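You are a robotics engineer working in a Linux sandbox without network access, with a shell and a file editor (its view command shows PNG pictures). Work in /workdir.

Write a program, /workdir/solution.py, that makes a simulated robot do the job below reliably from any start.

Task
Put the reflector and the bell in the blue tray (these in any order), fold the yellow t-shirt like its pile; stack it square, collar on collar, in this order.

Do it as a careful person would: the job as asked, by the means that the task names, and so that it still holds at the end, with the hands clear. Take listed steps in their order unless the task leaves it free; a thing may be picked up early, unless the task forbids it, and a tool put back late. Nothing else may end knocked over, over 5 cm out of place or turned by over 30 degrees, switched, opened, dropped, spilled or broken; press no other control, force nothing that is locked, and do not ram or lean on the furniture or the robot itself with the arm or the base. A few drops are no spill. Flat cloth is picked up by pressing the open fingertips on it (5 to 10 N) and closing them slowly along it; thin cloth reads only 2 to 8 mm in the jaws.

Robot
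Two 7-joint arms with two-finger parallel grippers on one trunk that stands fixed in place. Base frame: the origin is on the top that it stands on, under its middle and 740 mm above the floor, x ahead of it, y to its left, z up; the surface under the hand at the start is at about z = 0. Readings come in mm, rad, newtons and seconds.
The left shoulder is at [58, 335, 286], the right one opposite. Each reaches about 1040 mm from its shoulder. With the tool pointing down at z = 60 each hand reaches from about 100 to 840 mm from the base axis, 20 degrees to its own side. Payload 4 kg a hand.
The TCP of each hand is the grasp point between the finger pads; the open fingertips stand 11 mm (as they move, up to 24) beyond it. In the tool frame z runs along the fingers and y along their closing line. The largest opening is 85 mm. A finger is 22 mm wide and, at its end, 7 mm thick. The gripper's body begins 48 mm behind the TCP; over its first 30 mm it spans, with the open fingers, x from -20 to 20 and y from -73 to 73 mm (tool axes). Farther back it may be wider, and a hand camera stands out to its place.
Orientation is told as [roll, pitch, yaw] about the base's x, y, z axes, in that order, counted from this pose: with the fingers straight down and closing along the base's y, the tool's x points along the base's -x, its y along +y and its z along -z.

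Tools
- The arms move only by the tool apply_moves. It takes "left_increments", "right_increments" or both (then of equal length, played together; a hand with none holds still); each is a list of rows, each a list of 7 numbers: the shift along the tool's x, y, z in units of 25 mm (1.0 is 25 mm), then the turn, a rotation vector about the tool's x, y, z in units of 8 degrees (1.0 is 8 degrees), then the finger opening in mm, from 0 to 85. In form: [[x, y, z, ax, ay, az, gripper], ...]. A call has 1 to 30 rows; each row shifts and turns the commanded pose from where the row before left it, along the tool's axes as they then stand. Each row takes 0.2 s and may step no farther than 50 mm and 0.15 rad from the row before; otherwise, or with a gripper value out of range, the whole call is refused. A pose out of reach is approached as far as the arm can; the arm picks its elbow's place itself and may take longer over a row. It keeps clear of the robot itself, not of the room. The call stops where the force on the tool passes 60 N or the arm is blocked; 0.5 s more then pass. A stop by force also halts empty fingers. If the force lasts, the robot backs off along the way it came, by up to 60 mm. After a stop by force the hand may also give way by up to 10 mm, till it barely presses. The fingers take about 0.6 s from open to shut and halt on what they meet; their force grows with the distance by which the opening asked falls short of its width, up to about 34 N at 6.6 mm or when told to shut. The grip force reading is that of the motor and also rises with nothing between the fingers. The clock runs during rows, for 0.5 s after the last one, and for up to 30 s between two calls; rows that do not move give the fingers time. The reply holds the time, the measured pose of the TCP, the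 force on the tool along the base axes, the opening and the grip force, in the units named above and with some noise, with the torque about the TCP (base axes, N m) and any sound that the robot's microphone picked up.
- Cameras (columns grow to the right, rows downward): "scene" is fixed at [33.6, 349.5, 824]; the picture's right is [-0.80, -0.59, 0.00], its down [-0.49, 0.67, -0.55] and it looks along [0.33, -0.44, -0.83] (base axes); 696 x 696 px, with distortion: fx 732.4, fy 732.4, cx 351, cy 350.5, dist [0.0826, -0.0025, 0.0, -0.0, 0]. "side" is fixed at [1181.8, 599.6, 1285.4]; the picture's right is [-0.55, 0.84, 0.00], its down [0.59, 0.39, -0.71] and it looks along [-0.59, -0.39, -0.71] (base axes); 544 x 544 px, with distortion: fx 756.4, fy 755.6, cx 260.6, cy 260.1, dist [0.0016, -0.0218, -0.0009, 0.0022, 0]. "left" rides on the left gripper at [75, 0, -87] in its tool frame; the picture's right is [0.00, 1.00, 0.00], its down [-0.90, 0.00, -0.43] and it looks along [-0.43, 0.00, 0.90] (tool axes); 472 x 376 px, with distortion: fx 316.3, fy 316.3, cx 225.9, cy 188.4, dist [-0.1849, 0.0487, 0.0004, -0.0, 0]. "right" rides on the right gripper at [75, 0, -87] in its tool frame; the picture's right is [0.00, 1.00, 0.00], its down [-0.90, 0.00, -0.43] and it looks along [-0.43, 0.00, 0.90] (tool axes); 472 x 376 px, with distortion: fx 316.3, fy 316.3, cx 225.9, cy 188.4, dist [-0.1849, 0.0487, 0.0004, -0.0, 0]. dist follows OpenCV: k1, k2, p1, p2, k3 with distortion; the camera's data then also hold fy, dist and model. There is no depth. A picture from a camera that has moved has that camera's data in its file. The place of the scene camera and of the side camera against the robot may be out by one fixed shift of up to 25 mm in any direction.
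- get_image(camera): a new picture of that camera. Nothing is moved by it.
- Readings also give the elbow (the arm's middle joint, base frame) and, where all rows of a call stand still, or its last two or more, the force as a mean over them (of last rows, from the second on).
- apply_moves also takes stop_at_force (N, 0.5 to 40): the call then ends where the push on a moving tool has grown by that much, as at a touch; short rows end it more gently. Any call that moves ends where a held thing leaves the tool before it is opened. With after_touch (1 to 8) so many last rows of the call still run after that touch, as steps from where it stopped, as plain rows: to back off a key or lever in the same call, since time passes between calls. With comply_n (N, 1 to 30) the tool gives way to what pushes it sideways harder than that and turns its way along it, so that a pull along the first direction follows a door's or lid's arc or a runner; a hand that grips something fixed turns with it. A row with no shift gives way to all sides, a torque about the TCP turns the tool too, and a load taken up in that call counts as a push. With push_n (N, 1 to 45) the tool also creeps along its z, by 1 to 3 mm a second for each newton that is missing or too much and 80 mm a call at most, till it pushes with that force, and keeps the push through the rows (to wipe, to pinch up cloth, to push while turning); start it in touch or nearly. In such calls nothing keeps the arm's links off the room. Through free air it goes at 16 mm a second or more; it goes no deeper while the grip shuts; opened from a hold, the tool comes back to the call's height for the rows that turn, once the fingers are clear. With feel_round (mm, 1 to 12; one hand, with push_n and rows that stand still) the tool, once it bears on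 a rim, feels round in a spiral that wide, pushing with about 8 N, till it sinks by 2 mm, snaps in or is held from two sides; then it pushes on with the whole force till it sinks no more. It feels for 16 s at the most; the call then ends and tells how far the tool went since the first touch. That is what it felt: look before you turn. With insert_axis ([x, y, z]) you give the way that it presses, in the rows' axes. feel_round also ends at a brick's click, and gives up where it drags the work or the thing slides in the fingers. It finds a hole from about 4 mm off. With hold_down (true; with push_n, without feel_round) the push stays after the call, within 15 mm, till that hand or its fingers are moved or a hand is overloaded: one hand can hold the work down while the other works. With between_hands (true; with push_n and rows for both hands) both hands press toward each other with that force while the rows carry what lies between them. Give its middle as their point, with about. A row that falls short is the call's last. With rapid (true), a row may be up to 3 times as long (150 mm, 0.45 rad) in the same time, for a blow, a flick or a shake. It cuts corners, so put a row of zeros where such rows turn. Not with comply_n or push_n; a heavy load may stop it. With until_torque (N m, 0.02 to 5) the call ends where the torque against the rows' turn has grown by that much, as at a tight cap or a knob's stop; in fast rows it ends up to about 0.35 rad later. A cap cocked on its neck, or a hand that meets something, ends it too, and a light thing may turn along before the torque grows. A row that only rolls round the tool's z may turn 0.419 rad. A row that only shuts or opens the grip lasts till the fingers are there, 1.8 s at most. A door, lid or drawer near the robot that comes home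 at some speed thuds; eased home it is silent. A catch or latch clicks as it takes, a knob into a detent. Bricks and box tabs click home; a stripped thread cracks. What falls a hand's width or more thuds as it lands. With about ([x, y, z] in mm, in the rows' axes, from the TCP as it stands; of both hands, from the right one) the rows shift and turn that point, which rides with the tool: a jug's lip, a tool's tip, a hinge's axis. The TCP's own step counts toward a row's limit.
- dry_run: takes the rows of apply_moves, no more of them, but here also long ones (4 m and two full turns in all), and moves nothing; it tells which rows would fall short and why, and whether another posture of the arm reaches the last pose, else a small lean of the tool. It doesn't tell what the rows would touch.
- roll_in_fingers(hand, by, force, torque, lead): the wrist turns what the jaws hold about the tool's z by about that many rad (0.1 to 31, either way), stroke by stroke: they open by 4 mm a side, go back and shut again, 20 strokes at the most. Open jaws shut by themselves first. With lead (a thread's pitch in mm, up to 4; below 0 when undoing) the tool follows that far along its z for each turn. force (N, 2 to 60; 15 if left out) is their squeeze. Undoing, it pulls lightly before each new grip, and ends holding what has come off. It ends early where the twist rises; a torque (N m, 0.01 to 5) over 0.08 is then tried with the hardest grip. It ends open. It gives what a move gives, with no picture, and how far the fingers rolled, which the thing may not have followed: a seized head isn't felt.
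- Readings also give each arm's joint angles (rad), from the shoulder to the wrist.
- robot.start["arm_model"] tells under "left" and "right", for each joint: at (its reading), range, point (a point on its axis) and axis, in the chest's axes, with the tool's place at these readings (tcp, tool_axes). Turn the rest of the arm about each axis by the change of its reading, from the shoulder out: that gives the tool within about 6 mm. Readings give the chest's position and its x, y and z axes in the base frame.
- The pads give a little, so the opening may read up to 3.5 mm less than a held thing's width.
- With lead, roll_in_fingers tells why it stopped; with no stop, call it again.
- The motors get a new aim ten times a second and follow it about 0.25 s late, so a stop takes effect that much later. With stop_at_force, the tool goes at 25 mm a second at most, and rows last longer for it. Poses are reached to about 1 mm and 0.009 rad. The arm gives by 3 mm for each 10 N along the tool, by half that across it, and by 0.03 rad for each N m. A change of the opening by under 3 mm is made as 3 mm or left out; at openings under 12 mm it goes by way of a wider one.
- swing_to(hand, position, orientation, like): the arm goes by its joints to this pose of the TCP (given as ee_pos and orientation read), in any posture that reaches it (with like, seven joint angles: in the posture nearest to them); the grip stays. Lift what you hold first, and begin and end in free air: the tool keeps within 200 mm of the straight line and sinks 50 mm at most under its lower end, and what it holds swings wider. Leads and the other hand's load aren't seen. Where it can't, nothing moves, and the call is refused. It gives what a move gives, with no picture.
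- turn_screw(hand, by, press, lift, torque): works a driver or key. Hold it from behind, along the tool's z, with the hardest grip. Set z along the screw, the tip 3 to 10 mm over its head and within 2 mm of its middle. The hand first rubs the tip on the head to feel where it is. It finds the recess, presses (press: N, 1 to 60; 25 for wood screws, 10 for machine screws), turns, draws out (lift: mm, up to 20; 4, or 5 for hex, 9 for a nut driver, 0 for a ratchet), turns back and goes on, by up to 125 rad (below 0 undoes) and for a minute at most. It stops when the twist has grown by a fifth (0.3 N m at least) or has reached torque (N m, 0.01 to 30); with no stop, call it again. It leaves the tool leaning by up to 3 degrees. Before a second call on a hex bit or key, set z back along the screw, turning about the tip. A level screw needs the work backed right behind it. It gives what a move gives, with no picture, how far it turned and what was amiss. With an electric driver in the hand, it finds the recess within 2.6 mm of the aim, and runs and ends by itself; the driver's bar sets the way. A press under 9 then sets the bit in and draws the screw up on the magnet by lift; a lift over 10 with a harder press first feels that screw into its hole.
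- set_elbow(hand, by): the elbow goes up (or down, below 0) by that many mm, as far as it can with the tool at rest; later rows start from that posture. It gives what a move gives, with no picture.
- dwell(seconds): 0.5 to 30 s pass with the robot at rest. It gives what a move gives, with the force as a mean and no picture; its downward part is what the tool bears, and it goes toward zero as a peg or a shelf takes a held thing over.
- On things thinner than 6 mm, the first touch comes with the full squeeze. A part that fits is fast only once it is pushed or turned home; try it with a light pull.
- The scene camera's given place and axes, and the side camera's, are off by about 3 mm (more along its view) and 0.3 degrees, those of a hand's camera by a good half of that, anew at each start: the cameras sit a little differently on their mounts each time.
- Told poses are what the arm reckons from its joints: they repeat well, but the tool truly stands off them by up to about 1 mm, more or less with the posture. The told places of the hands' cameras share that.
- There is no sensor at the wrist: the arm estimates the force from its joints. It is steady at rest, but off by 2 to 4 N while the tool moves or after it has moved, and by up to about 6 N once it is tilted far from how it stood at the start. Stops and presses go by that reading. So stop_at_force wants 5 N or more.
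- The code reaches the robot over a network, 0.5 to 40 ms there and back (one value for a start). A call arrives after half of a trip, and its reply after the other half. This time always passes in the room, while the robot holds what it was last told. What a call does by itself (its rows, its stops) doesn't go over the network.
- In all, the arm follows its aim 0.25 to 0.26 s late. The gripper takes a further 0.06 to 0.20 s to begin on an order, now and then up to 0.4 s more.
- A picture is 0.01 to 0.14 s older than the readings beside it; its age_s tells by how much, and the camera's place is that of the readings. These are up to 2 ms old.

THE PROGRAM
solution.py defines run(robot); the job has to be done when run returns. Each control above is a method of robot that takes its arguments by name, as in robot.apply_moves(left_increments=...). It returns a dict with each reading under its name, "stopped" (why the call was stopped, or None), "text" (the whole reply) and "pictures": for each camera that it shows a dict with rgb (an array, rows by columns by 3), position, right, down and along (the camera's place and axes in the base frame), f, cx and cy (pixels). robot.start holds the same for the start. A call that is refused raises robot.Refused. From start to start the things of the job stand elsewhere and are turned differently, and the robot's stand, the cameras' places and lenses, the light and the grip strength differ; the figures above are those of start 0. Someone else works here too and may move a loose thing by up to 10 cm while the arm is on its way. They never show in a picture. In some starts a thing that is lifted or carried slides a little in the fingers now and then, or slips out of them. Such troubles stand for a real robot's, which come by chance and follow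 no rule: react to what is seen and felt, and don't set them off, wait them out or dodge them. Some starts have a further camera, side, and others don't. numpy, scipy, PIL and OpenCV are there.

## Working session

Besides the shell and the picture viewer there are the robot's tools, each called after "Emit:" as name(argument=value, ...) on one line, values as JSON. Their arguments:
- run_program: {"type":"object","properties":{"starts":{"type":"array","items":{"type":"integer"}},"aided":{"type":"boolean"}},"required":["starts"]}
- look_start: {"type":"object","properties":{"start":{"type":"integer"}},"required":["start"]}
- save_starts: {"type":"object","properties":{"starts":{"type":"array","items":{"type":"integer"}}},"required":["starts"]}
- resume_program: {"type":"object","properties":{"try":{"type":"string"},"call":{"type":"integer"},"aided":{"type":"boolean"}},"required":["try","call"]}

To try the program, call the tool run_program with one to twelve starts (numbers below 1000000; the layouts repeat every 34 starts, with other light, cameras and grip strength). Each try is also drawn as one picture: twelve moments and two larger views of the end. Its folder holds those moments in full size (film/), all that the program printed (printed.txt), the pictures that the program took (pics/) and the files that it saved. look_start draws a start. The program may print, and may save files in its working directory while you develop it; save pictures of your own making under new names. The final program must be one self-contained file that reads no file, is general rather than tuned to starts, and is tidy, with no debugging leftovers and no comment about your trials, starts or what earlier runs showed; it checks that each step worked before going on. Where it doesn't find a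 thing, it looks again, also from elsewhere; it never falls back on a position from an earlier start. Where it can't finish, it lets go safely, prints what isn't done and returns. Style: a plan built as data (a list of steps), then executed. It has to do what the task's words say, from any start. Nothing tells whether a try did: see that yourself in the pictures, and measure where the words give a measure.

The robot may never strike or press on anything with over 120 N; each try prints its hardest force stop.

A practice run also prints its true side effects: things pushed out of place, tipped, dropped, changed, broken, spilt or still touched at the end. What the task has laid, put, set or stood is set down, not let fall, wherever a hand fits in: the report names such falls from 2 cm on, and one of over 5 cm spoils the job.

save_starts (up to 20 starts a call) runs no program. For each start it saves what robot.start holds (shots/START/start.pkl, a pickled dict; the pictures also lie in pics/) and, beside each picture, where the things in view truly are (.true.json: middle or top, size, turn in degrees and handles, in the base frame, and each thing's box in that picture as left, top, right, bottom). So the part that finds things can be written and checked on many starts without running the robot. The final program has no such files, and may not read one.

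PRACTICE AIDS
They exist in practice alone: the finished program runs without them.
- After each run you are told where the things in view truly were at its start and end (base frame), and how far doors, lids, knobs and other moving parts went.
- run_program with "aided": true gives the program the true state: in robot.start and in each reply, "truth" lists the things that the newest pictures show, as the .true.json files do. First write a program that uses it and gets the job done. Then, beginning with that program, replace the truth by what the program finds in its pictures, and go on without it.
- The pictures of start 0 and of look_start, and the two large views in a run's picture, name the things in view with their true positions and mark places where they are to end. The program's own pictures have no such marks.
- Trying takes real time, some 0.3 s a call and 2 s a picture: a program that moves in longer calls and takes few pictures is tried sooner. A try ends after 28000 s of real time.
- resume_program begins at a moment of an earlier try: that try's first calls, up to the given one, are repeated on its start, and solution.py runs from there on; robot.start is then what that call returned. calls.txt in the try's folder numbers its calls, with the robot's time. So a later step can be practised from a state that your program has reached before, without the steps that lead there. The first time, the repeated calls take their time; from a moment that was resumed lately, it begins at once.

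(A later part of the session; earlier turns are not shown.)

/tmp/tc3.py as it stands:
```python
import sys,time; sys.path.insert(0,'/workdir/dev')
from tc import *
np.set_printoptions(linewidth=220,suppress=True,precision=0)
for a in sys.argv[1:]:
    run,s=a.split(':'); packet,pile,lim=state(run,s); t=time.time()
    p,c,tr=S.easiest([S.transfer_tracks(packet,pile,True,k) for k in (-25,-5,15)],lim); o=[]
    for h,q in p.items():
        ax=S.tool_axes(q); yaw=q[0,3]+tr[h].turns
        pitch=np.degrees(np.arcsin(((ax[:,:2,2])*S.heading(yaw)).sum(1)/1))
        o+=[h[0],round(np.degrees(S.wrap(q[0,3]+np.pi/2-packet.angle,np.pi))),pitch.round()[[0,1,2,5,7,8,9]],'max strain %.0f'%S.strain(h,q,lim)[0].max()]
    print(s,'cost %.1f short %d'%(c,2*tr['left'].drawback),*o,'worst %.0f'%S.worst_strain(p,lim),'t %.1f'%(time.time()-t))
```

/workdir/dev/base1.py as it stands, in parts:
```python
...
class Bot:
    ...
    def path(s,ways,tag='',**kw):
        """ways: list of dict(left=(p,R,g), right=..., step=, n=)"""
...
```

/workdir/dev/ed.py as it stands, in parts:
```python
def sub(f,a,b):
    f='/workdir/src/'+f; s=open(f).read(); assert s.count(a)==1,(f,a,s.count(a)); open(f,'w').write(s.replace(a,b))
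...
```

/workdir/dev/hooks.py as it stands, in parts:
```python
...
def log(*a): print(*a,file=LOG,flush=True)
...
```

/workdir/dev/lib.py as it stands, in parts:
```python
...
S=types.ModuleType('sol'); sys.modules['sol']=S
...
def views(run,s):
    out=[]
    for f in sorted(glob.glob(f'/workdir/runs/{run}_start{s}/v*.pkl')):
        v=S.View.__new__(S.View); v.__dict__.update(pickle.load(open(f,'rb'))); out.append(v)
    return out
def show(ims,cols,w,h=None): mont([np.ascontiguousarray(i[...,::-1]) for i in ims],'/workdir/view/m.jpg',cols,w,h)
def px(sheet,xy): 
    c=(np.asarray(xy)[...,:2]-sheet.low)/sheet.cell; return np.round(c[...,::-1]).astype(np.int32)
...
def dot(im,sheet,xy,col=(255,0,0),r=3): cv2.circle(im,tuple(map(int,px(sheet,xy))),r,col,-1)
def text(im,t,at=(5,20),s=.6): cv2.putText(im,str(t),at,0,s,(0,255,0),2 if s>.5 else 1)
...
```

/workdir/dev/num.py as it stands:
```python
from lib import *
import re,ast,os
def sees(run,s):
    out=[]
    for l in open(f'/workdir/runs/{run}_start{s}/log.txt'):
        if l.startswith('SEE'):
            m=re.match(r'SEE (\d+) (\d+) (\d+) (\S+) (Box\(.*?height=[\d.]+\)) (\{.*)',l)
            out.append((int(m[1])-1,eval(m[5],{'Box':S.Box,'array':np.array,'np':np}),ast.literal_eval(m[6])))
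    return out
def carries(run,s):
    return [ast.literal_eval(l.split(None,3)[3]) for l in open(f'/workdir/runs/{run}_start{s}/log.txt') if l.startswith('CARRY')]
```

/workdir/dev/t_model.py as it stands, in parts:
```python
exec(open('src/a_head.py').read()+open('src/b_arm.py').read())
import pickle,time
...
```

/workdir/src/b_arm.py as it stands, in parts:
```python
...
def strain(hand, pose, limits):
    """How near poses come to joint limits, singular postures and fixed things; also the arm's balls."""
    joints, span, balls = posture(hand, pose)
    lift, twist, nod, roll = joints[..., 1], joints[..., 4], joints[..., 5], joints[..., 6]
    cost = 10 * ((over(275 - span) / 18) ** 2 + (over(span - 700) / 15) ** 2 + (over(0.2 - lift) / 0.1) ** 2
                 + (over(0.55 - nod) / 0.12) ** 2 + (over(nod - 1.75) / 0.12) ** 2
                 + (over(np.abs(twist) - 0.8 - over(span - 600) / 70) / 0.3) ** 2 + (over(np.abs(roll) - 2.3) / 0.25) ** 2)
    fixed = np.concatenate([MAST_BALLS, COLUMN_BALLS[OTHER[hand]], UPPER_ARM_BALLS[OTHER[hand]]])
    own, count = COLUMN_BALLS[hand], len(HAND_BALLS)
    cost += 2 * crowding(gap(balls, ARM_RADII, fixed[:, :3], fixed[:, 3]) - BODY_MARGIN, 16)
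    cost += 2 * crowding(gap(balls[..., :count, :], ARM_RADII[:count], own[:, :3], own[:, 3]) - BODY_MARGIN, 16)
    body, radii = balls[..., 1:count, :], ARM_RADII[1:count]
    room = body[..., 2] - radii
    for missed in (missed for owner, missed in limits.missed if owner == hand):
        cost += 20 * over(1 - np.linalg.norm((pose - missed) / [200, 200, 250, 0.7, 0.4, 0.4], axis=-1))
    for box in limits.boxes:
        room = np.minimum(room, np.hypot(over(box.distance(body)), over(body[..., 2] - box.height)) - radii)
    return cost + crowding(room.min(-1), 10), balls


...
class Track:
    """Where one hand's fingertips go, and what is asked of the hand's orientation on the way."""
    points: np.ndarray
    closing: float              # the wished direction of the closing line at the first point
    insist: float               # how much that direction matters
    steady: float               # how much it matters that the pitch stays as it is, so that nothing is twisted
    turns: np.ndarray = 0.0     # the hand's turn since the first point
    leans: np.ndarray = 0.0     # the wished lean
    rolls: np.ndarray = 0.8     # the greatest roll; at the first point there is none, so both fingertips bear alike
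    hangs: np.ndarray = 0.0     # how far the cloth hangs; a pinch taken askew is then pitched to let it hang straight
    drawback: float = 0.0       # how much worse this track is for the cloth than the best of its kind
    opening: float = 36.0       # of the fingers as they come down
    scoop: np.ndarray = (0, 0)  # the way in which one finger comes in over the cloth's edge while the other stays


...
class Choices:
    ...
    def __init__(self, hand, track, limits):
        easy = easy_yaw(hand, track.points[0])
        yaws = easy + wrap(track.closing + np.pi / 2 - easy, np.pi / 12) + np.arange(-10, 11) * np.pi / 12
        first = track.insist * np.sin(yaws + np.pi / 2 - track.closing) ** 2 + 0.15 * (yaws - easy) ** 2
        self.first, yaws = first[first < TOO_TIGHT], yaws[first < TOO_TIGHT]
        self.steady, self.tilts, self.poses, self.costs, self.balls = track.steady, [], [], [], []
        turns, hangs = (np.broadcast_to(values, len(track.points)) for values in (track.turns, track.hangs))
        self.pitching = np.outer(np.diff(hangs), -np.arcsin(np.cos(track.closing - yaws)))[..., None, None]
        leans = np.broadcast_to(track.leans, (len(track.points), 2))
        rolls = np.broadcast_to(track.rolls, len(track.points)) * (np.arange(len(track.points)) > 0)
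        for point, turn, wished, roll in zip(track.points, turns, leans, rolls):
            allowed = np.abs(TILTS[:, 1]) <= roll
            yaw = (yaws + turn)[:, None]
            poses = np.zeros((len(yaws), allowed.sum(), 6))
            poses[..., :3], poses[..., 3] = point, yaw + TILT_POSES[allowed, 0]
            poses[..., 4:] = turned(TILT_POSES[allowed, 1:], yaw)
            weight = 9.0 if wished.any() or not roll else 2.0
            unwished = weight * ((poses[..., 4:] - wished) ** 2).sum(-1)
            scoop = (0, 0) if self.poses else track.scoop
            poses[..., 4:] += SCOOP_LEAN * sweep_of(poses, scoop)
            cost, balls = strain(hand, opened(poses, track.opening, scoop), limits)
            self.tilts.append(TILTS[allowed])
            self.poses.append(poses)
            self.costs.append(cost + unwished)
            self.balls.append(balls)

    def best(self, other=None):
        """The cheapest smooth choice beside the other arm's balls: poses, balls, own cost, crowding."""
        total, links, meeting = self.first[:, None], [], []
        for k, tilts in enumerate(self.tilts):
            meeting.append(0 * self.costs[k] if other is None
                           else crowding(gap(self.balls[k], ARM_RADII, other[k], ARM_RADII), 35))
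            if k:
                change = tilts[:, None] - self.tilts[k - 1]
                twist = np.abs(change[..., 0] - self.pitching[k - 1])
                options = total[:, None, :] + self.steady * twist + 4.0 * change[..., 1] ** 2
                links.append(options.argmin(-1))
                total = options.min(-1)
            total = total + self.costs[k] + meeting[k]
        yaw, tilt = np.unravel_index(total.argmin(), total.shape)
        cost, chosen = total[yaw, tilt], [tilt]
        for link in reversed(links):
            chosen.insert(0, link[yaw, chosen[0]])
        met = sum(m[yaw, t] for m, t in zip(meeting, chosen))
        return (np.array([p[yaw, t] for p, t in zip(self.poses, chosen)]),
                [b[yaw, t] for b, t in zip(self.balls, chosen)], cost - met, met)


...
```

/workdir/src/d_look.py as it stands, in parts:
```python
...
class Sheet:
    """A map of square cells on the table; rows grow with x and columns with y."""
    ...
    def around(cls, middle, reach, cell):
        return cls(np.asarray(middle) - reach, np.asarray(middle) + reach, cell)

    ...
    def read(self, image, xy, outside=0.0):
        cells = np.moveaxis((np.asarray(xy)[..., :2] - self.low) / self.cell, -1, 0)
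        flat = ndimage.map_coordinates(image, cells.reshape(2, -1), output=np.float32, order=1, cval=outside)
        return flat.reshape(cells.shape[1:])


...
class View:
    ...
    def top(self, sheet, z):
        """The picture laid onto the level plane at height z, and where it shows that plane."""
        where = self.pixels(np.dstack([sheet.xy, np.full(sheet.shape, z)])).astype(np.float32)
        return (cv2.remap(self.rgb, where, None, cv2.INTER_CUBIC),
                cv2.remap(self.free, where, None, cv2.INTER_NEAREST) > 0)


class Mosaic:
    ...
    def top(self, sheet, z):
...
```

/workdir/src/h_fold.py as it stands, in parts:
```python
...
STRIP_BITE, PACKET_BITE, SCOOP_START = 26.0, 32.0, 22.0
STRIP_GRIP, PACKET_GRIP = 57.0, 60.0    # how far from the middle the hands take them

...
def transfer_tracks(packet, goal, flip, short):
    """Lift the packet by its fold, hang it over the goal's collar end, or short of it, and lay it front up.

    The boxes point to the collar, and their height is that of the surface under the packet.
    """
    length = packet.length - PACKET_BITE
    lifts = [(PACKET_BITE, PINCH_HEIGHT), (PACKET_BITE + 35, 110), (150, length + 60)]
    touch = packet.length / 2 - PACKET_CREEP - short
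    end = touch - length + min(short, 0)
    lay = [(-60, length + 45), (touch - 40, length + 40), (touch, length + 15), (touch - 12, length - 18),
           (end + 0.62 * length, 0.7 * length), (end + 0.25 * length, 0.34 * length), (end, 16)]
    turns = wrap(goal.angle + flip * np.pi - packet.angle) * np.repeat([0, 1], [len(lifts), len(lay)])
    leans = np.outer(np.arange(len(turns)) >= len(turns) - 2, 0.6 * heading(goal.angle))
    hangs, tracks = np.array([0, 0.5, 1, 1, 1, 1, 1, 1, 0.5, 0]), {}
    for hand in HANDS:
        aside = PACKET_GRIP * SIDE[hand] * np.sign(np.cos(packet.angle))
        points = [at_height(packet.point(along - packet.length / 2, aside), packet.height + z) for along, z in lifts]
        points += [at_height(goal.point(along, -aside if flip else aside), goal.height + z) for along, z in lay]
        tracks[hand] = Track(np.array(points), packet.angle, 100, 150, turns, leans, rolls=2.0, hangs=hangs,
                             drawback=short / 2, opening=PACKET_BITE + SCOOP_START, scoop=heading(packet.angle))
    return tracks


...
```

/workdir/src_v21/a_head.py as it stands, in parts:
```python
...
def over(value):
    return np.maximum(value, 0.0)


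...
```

```bash
cd /workdir/dev; export OMP_NUM_THREADS=1; cat > /tmp/e4.py <<'P'
import sys; sys.path.insert(0,'/workdir/dev')
from ed import *
sub('b_arm.py','over(nod - 1.75)','over(nod - 1.8)')
sub('b_arm.py','''    steady: float               # how much it matters that the pitch stays as it is, so that nothing is twisted''','''    steady: np.ndarray          # how much it matters from point to point that no pitching twists the cloth''')
sub('b_arm.py','''        self.steady, self.tilts, self.poses, self.costs, self.balls = track.steady, [], [], [], []
''','''        self.tilts, self.poses, self.costs, self.balls = [], [], [], []
        self.steady = np.broadcast_to(track.steady, len(track.points) - 1)
''')
sub('b_arm.py','self.steady * twist','self.steady[k - 1] * twist')
sub('h_fold.py','57.0, 60.0 ','57.0, 62.0 ')
sub('h_fold.py','''    hangs, tracks = np.array([0, 0.5, 1, 1, 1, 1, 1, 1, 0.5, 0]), {}
''','''    hangs, steady, tracks = np.array([0, 0.5, 1, 1, 1, 1, 1, 1, 0.5, 0]), np.repeat([110, 20], [7, 2]), {}
''')
sub('h_fold.py','packet.angle, 100, 150, turns','packet.angle, 80, steady, turns')
P
python3 /tmp/e4.py; python3 /tmp/tc3.py 022:{477,513,480,519,487,524,496,531,500,536,508,525} 021:{340,353,362,376,382,402,413,418,449,461}
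```

```text
477 cost 7.6 short -25 l -15 [ 7.  0. -8. -7. -7.  0.  7.] max strain 4 r 30 [22. 38. 53. 53. 53. 53. 45.] max strain 0 worst 10 t 2.5
513 cost 6.4 short -25 l 0 [-7. -8. -8. -8. -8. -8. -7.] max strain 0 r 15 [22. 30. 38. 38. 38. 30. 22.] max strain 8 worst 8 t 2.1
480 cost 20.1 short -25 l -15 [37. 45. 37. 37. 37. 30. 23.] max strain 26 r 0 [  7.   0.   0. -38. -38. -38. -37.] max strain 2 worst 28 t 2.0
519 cost 11.6 short -25 l -30 [22. 38. 53. 52. 53. 37. 22.] max strain 4 r 15 [  7.   0.  -8. -30. -30. -22. -15.] max strain 4 worst 8 t 2.0
487 cost 3.0 short -25 l 0 [ 0. -0.  0.  0.  0.  0.  0.] max strain 0 r 0 [37. 38. 37. 37. 38. 38. 38.] max strain 0 worst 2 t 2.2
524 cost 7.7 short -25 l -30 [22. 38. 53. 53. 53. 38. 23.] max strain 1 r 15 [  7.   0.  -8. -15. -15.  -8.  -0.] max strain 2 worst 8 t 2.3
496 cost 21.9 short -25 l -30 [30. 45. 37. 38. 38. 23.  8.] max strain 11 r 0 [  0.   0. -15. -23. -22. -22. -22.] max strain 20 worst 20 t 2.2
531 cost 30.5 short -25 l -30 [30. 38. 38. 38. 38. 23.  8.] max strain 10 r 0 [  7.   0.   0. -23. -30. -30. -30.] max strain 57 worst 57 t 2.1
500 cost 16.1 short -25 l -15 [15.  8.  0. -0.  0.  0.  7.] max strain 11 r 30 [22. 37. 53. 53. 53. 53. 45.] max strain 37 worst 46 t 2.4
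536 cost 32.0 short 15 l -30 [30. 38. 38. 38. 37. 23.  8.] max strain 15 r 0 [ -0.   0.   0. -53. -53. -53. -53.] max strain 58 worst 58 t 2.2
508 cost 7.0 short -25 l -30 [30. 45. 60. 60. 60. 45. 38.] max strain 4 r 0 [15. 15. 15. 15. 15. -0. -0.] max strain 0 worst 12 t 2.1
525 cost 17.1 short -25 l -30 [30. 38. 38. 37. 37. 23.  7.] max strain 10 r -15 [  0.  -0.   0.   0.  -0.  -8. -15.] max strain 6 worst 13 t 2.2
340 cost 12.5 short -25 l -15 [30. 38. 38. 37. 37. 30. 23.] max strain 26 r 0 [ -0.  -8.  -7. -15. -15. -15. -15.] max strain 2 worst 29 t 2.4
353 cost 17.9 short 15 l -15 [22. 30. 38. 38. 38. 30. 23.] max strain 3 r 30 [ -0. -15. -30. -45. -45. -38. -30.] max strain 49 worst 49 t 2.2
362 cost 11.6 short -25 l 0 [30. 30. 30. 30. 30. 23. 23.] max strain 8 r 30 [22. 37. 52. 52. 52. 45. 30.] max strain 13 worst 13 t 2.4
376 cost 29.7 short -25 l -30 [30. 38. 38. 38. 37. 22.  8.] max strain 28 r 15 [  7.   0.  -8. -45. -45. -37. -30.] max strain 44 worst 44 t 2.5
382 cost 15.4 short -25 l -15 [ 7.  0. -7. -8. -8.  0.  7.] max strain 12 r 30 [15. 30. 45. 37. 38. 38. 30.] max strain 8 worst 57 t 2.6
402 cost 3.8 short -25 l 0 [-7. -7. -7. -7. -8. -7. -7.] max strain 0 r 15 [22. 30. 37. 38. 38. 30. 22.] max strain 0 worst 4 t 2.2
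413 cost 9.1 short -25 l -15 [30. 38. 45. 45. 45. 37. 30.] max strain 13 r 15 [ 7. -0. -7. -7. -8. -8.  0.] max strain 4 worst 15 t 2.3
418 cost 7.5 short -25 l 0 [22. 22. 22. 23. 23. 15. 15.] max strain 1 r 30 [ -7. -22. -38. -45. -45. -45. -30.] max strain 2 worst 2 t 2.3
449 cost 7.1 short -25 l -15 [15. 23. 30. 30. 30. 22. 15.] max strain 7 r 30 [-15. -30. -45. -45. -45. -37. -22.] max strain 3 worst 8 t 2.2
461 cost 15.7 short -25 l -15 [15.  8.  0.  0.  0. -8.  0.] max strain 6 r 30 [22. 37. 53. 53. 53. 38. 22.] max strain 30 worst 39 t 2.4
```

```bash
cd /workdir/dev; export OMP_NUM_THREADS=1; cat > rec.py <<'P'
# rec.py RUN starts: the views of the later spreading steps with the pinches that followed
from num import *
run=sys.argv[1]; W=int(os.environ.get('W',220)); C=int(os.environ.get('C',8)); ims=[]
for s in sys.argv[2:]:
    V=views(run,s); L=open(f'/workdir/runs/{run}_start{s}/log.txt').read().split('\n'); on=False; n=0; cur=None; E=iter(sees(run,s)); k0=len(ims)
    for l in L:
        if l.startswith('STEP'): n+=l.startswith('STEP spread'); on=l.startswith('STEP spread') and n>int(os.environ.get('SKIP',1))
        if l.startswith('SEE'):
            k,fr,T=next(E)
            if on:
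                sh=S.Sheet.around(np.array(T['centre'][:2]),330,660/W); cur=np.ascontiguousarray(V[k].top(sh,8.)[0]); ims.append(cur)
                for j,p in enumerate(T['own_corners']+[T['neck']]): dot(cur,sh,p[:2],[(255,0,0),(255,0,0),(255,255,255),(255,255,255),(0,255,0)][j],2)
                text(cur,f"{s} {T['lies_open']}",s=.45,at=(3,12))
        if on and cur is not None and l.startswith('CARRY '):
            for q in ast.literal_eval(l.split(None,3)[3]).values(): cv2.circle(cur,tuple(map(int,px(sh,q[:2]))),5,(0,0,255),1)
        if on and cur is not None and (l.startswith('CARRIED False') or l.startswith('SETBACK')): text(cur,'X' if l[0]=='C' else l[-22:],s=.4,at=(3,W-5-14*(l[0]=='C')))
show(ims,C,W,W)
P
python3 rec.py 018 272 279 280 308 323
```

```text
(no output)
```

View /workdir/view/m.jpg

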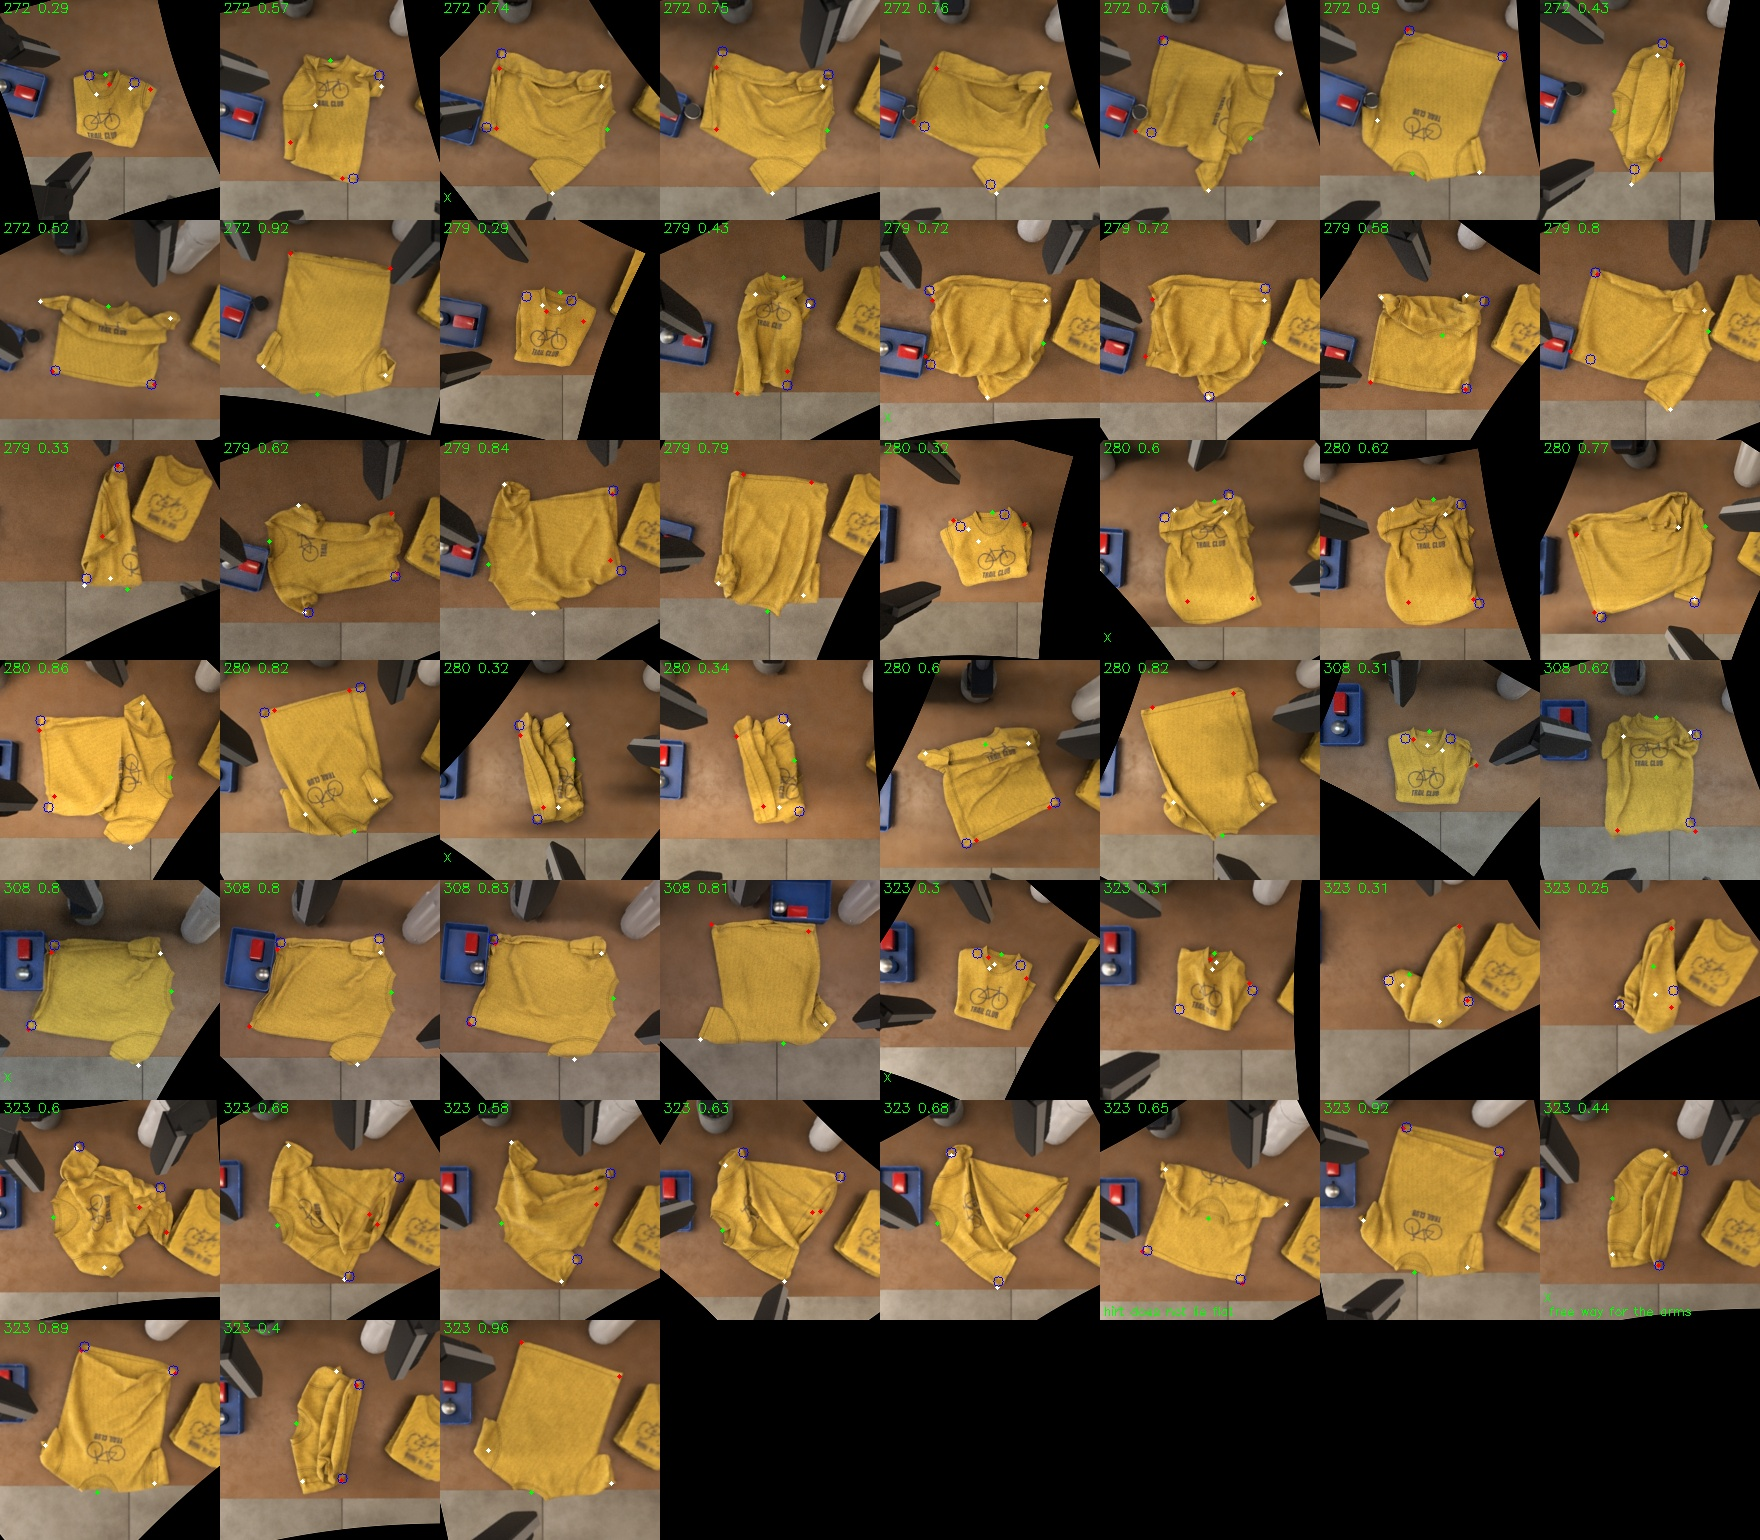

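```bash
cd /workdir; wc -l src/*.py; cat src/a_head.py src/b_arm.py
```

```text
   90 src/a_head.py
  232 src/b_arm.py
  196 src/c_move.py
  137 src/d_look.py
  158 src/e_find.py
  210 src/f_scene.py
  138 src/g_cloth.py
  194 src/h_fold.py
  328 src/i_steps.py
   57 src/j_plan.py
 1740 total
"""Put the reflector and the bell in the tray, fold the t-shirt and stack it on its pile.

Lengths are in mm and angles in rad, in the robot's base frame. A hand's pose is the array
(x, y, z, yaw, lean_x, lean_y): the place of the shut fingertips, the turn about the vertical,
and the angle by which the fingers point away from straight down, as a vector on the table.
"""
import contextlib
import itertools
from dataclasses import dataclass, field, replace

import cv2
import numpy as np
from scipy import ndimage
from scipy.optimize import least_squares
from scipy.spatial.transform import Rotation

HANDS = ("left", "right")
SIDE = {"left": 1.0, "right": -1.0}
OTHER = {"left": "right", "right": "left"}


class Setback(Exception):
    """A step did not go as planned; the scene has to be looked at again."""


class Rumpled(Setback):
    """The shirt has lost its shape and has to be spread out again."""


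def unit(v):
    v = np.asarray(v, float)
    return v / np.maximum(np.linalg.norm(v, axis=-1, keepdims=True), 1e-9)


def heading(angle):
    return np.stack([np.cos(angle), np.sin(angle)], -1)


def bearing(v):
    v = np.asarray(v, float)
    return np.arctan2(v[..., 1], v[..., 0])


def across(v):
    """A vector on the table, turned left by a right angle."""
    v = np.asarray(v, float)
    return np.stack([-v[..., 1], v[..., 0]], -1)


def turned(vectors, angle):
    return np.cos(angle)[..., None] * vectors + np.sin(angle)[..., None] * across(vectors)


def wrap(angle, period=2 * np.pi):
    return (angle + period / 2) % period - period / 2


def over(value):
    return np.maximum(value, 0.0)


def at_height(xy, z):
    return np.array([xy[0], xy[1], z], float)


@dataclass
class Box:
    """An upright box on the table: its length lies along the direction angle."""
    middle: np.ndarray
    angle: float
    length: float
    width: float
    height: float = 0.0

    def local(self, xy):
        d = np.asarray(xy, float)[..., :2] - self.middle
        axis = heading(self.angle)
        return np.stack([d @ axis, d @ across(axis)], -1)

    def point(self, along, aside=0.0):
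        axis = heading(self.angle)
        return self.middle + np.multiply.outer(along, axis) + np.multiply.outer(aside, across(axis))

    def corners(self):
        return self.point(np.array([1, 1, -1, -1]) * self.length / 2, np.array([1, -1, -1, 1]) * self.width / 2)

    def distance(self, xy):
        """Distance from the outline; negative inside."""
        d = np.abs(self.local(xy)) - [self.length / 2, self.width / 2]
        return np.linalg.norm(over(d), axis=-1) + np.minimum(d.max(-1), 0)


# ---------------------------------------------------------------- the arms' geometry

TOOL_DOWN = np.diag([-1.0, 1.0, -1.0])
UPPER_ARM, FOREARM, WRIST_TO_TCP, TCP_TO_TIP = 421.0, 314.0, 309.5, 24.0
SHOULDER = {hand: np.array([60.0, 330.0 * SIDE[hand], 286.0]) for hand in HANDS}
# Balls (x, y, z, radius) that cover a hand, in its tool frame; the first are the fingers.
HAND_BALLS = np.array([
    (0, 0, 0, 24), (0, 36, -45, 31), (0, -36, -45, 31), (0, 0, -95, 45), (-45, 0, -95, 32), (75, 0, -87, 27),
    (55, 22, -175, 34), (55, -22, -175, 34), (0, 0, -160, 44), (0, 0, -235, 50), (0, 0, -310, 58)], float)
ARM_RADII = np.concatenate([HAND_BALLS[:, 3], [52, 52, 52, 65, 60, 58, 58, 58]])
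COLUMN_BALLS = {hand: np.array([(*SHOULDER[hand][:2], z, r) for z, r in
                                ((30, 50), (90, 50), (150, 54), (215, 64), (286, 72))]) for hand in HANDS}
UPPER_ARM_BALLS = {hand: np.array([(*SHOULDER[hand][:2], z, 65) for z in (370, 450)]) for hand in HANDS}
MAST_BALLS = np.array([(0, 0, 25, 55), (0, 0, 75, 58)] + [(-15, 0, z, 40) for z in range(130, 900, 60)], float)
# A hand's tilts: the pitch about its closing line, and then the roll about the level line across that.
TILTS = np.radians(list(itertools.product(np.arange(-67.5, 68, 7.5), np.arange(-105, 106, 15))))
BODY_MARGIN, TOO_TIGHT = 6.0, 30.0
SCOOP_LEAN = 0.16       # how much a hand leans to scoop up an edge, so that its outer finger runs along the table


@dataclass
class Limits:
    """The things that the hands keep clear of, and the poses (hand, pose) that an arm did not get to."""
    boxes: list = field(default_factory=list)
    missed: list = field(default_factory=list)


def tool_axes(pose):
    """The tool's axes, as the columns of a matrix, for any array of poses."""
    flat = np.reshape(pose, (-1, 6))
    zero = np.zeros(len(flat))
    lean = Rotation.from_rotvec(np.stack([flat[:, 5], -flat[:, 4], zero], -1)).as_matrix()
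    yaw = Rotation.from_rotvec(np.stack([zero, zero, flat[:, 3]], -1)).as_matrix()
    return (lean @ yaw @ TOOL_DOWN).reshape(np.shape(pose)[:-1] + (3, 3))


def tcp_of(pose):
    return pose[..., :3] - TCP_TO_TIP * tool_axes(pose)[..., 2]


def easy_yaw(hand, xy):
    """The yaw that leaves the last joint in the middle of its range."""
    return bearing(np.asarray(xy)[..., :2] - SHOULDER[hand][:2]) + SIDE[hand] * np.pi


def yaw_and_lean(axes, rough_yaw=0.0):
    lean = unit(axes[:2, 2]) * np.arccos(np.clip(-axes[2, 2], -1, 1))
    upright = Rotation.from_rotvec([-lean[1], lean[0], 0]).as_matrix() @ axes
    return np.array([rough_yaw + wrap(bearing(-upright[:2, 0]) - rough_yaw), *lean])


TILT_POSES = np.array([yaw_and_lean(Rotation.from_euler("yx", [-pitch, roll]).as_matrix() @ TOOL_DOWN)
                       for pitch, roll in TILTS])


def pose_from_reading(hand, reading):
    axes = Rotation.from_euler("xyz", reading[hand + "_orientation"]).as_matrix() @ TOOL_DOWN
    tip = np.array(reading[hand + "_ee_pos"]) + TCP_TO_TIP * axes[:, 2]
    rough_yaw = easy_yaw(hand, tip) - SIDE[hand] * reading[hand + "_joint angles"][6]
    return np.concatenate([tip, yaw_and_lean(axes, rough_yaw)])


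def posture(hand, pose):
    """The arm with its elbow up: joint angles, shoulder-to-wrist distance and covering balls."""
    axes = tool_axes(pose)
    tool_x, tool_z = axes[..., 0], axes[..., 2]
    tcp = pose[..., :3] - TCP_TO_TIP * tool_z
    wrist = tcp - WRIST_TO_TCP * tool_z
    reach = wrist - SHOULDER[hand]
    span = np.linalg.norm(reach, axis=-1)
    held = np.clip(span, 200, UPPER_ARM + FOREARM - 1)
    swing = bearing(reach)
    out = np.concatenate([heading(swing), np.zeros(swing.shape + (1,))], -1)
    aside = np.cross([0.0, 0.0, 1.0], out)
    lift = (np.arctan2(np.hypot(reach[..., 0], reach[..., 1]), reach[..., 2])
            - np.arccos((UPPER_ARM ** 2 + held ** 2 - FOREARM ** 2) / (2 * UPPER_ARM * held)))
    bend = np.arccos((held ** 2 - UPPER_ARM ** 2 - FOREARM ** 2) / (2 * UPPER_ARM * FOREARM))
    elbow = SHOULDER[hand] + UPPER_ARM * (np.sin(lift)[..., None] * out + np.cos(lift)[..., None] * [0, 0, 1.0])
    fore = unit(wrist - elbow)
    twist = np.arctan2((tool_z * aside).sum(-1), (tool_z * np.cross(aside, fore)).sum(-1))
    nod = np.arccos(np.clip((fore * tool_z).sum(-1), -1, 1))
    hinge = unit(np.cross(fore, tool_z))
    rough = pose[..., 3] - swing - SIDE[hand] * np.pi
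    exact = np.arctan2((tool_x * hinge).sum(-1), (tool_x * np.cross(tool_z, hinge)).sum(-1))
    roll = rough + wrap(exact - rough)
    joints = np.stack([-SIDE[hand] * swing, lift, 0 * lift, bend, twist, nod, -SIDE[hand] * roll], -1)
    links = ([wrist + k * (elbow - wrist) for k in (0.25, 0.5, 0.75, 1.0)]
             + [elbow + k * (SHOULDER[hand] - elbow) for k in (0.2, 0.4, 0.6, 0.8)])
    balls = np.concatenate([tcp[..., None, :] + np.swapaxes(axes @ HAND_BALLS[:, :3].T, -1, -2),
                            np.stack(links, -2)], -2)
    return joints, span, balls


def gap(balls, radii, others, other_radii):
    """The least distance between two sets of balls."""
    a, b = balls.astype(np.float32), others.astype(np.float32)
    squared = (a * a).sum(-1)[..., :, None] + (b * b).sum(-1)[..., None, :] - 2 * a @ np.swapaxes(b, -1, -2)
    return (np.sqrt(over(squared)) - (radii[:, None] + other_radii).astype(np.float32)).min((-1, -2))


def crowding(clearance, wanted):
    return (over(wanted - clearance) / wanted) ** 2 * 10 + over(-clearance) * 4


def strain(hand, pose, limits):
    """How near poses come to joint limits, singular postures and fixed things; also the arm's balls."""
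    joints, span, balls = posture(hand, pose)
    lift, twist, nod, roll = joints[..., 1], joints[..., 4], joints[..., 5], joints[..., 6]
    cost = 10 * ((over(275 - span) / 18) ** 2 + (over(span - 700) / 15) ** 2 + (over(0.2 - lift) / 0.1) ** 2
                 + (over(0.55 - nod) / 0.12) ** 2 + (over(nod - 1.8) / 0.12) ** 2
                 + (over(np.abs(twist) - 0.8 - over(span - 600) / 70) / 0.3) ** 2 + (over(np.abs(roll) - 2.3) / 0.25) ** 2)
    fixed = np.concatenate([MAST_BALLS, COLUMN_BALLS[OTHER[hand]], UPPER_ARM_BALLS[OTHER[hand]]])
    own, count = COLUMN_BALLS[hand], len(HAND_BALLS)
    cost += 2 * crowding(gap(balls, ARM_RADII, fixed[:, :3], fixed[:, 3]) - BODY_MARGIN, 16)
    cost += 2 * crowding(gap(balls[..., :count, :], ARM_RADII[:count], own[:, :3], own[:, 3]) - BODY_MARGIN, 16)
    body, radii = balls[..., 1:count, :], ARM_RADII[1:count]
    room = body[..., 2] - radii
    for missed in (missed for owner, missed in limits.missed if owner == hand):
        cost += 20 * over(1 - np.linalg.norm((pose - missed) / [200, 200, 250, 0.7, 0.4, 0.4], axis=-1))
    for box in limits.boxes:
        room = np.minimum(room, np.hypot(over(box.distance(body)), over(body[..., 2] - box.height)) - radii)
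    return cost + crowding(room.min(-1), 10), balls


@dataclass
class Track:
    """Where one hand's fingertips go, and what is asked of the hand's orientation on the way."""
    points: np.ndarray
    closing: float              # the wished direction of the closing line at the first point
    insist: float               # how much that direction matters
    steady: np.ndarray          # how much it matters from point to point that no pitching twists the cloth
    turns: np.ndarray = 0.0     # the hand's turn since the first point
    leans: np.ndarray = 0.0     # the wished lean
    rolls: np.ndarray = 0.8     # the greatest roll; at the first point there is none, so both fingertips bear alike
    hangs: np.ndarray = 0.0     # how far the cloth hangs; a pinch taken askew is then pitched to let it hang straight
    drawback: float = 0.0       # how much worse this track is for the cloth than the best of its kind
    opening: float = 36.0       # of the fingers as they come down
    scoop: np.ndarray = (0, 0)  # the way in which one finger comes in over the cloth's edge while the other stays


def sweep_of(pose, scoop):
    """The closing line's direction that agrees with a scoop; zero where there is none."""
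    line = unit(tool_axes(pose)[..., :2, 1])
    return np.sign(line @ scoop)[..., None] * line


def opened(pose, opening, scoop):
    """The pose in which the finger that stays during a scoop stands where it does when the fingers are shut."""
    shifted = pose.copy()
    shifted[..., :2] -= sweep_of(pose, scoop) * over(opening - 6) / 2
    return shifted


class Choices:
    """All orientations that a hand could take along a track, with their own cost."""

    def __init__(self, hand, track, limits):
        easy = easy_yaw(hand, track.points[0])
        yaws = easy + wrap(track.closing + np.pi / 2 - easy, np.pi / 12) + np.arange(-10, 11) * np.pi / 12
        first = track.insist * np.sin(yaws + np.pi / 2 - track.closing) ** 2 + 0.15 * (yaws - easy) ** 2
        self.first, yaws = first[first < TOO_TIGHT], yaws[first < TOO_TIGHT]
        self.tilts, self.poses, self.costs, self.balls = [], [], [], []
        self.steady = np.broadcast_to(track.steady, len(track.points) - 1)
        turns, hangs = (np.broadcast_to(values, len(track.points)) for values in (track.turns, track.hangs))
        self.pitching = np.outer(np.diff(hangs), -np.arcsin(np.cos(track.closing - yaws)))[..., None, None]
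        leans = np.broadcast_to(track.leans, (len(track.points), 2))
        rolls = np.broadcast_to(track.rolls, len(track.points)) * (np.arange(len(track.points)) > 0)
        for point, turn, wished, roll in zip(track.points, turns, leans, rolls):
            allowed = np.abs(TILTS[:, 1]) <= roll
            yaw = (yaws + turn)[:, None]
            poses = np.zeros((len(yaws), allowed.sum(), 6))
            poses[..., :3], poses[..., 3] = point, yaw + TILT_POSES[allowed, 0]
            poses[..., 4:] = turned(TILT_POSES[allowed, 1:], yaw)
            weight = 9.0 if wished.any() or not roll else 2.0
            unwished = weight * ((poses[..., 4:] - wished) ** 2).sum(-1)
            scoop = (0, 0) if self.poses else track.scoop
            poses[..., 4:] += SCOOP_LEAN * sweep_of(poses, scoop)
            cost, balls = strain(hand, opened(poses, track.opening, scoop), limits)
            self.tilts.append(TILTS[allowed])
            self.poses.append(poses)
            self.costs.append(cost + unwished)
            self.balls.append(balls)

    def best(self, other=None):
        """The cheapest smooth choice beside the other arm's balls: poses, balls, own cost, crowding."""
        total, links, meeting = self.first[:, None], [], []
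        for k, tilts in enumerate(self.tilts):
            meeting.append(0 * self.costs[k] if other is None
                           else crowding(gap(self.balls[k], ARM_RADII, other[k], ARM_RADII), 35))
            if k:
                change = tilts[:, None] - self.tilts[k - 1]
                twist = np.abs(change[..., 0] - self.pitching[k - 1])
                options = total[:, None, :] + self.steady[k - 1] * twist + 4.0 * change[..., 1] ** 2
                links.append(options.argmin(-1))
                total = options.min(-1)
            total = total + self.costs[k] + meeting[k]
        yaw, tilt = np.unravel_index(total.argmin(), total.shape)
        cost, chosen = total[yaw, tilt], [tilt]
        for link in reversed(links):
            chosen.insert(0, link[yaw, chosen[0]])
        met = sum(m[yaw, t] for m, t in zip(meeting, chosen))
        return (np.array([p[yaw, t] for p, t in zip(self.poses, chosen)]),
                [b[yaw, t] for b, t in zip(self.balls, chosen)], cost - met, met)


def orient(tracks, limits):
    """Poses for the hands along their tracks, and the cost per point."""
    choices = {hand: Choices(hand, track, limits) for hand, track in tracks.items()}
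    count = len(next(iter(tracks.values())).points)
    if len(tracks) == 1:
        (hand, choice), = choices.items()
        poses, _, cost, _ = choice.best()
        return {hand: poses}, cost / count
    results = []
    for hand in HANDS:
        picked = {hand: choices[hand].best()}
        for _ in range(3):
            hand = OTHER[hand]
            picked[hand] = choices[hand].best(picked[OTHER[hand]][1])
        results.append(({h: picked[h][0] for h in HANDS},
                        (sum(picked[h][2] for h in HANDS) + picked[hand][3]) / count))
    return min(results, key=lambda result: result[1])


def worst_strain(paths, limits):
    """The highest strain of both arms along paths of equal length, between their points too."""
    fine = {hand: np.concatenate([p[:1]] + [np.linspace(a, b, 4)[1:] for a, b in zip(p, p[1:])])
            for hand, p in paths.items()}
    cost, balls = zip(*(strain(hand, fine[hand], limits) for hand in HANDS))
    return float((np.maximum(*cost) + crowding(gap(balls[0], ARM_RADII, balls[1], ARM_RADII), 35)).max())
```

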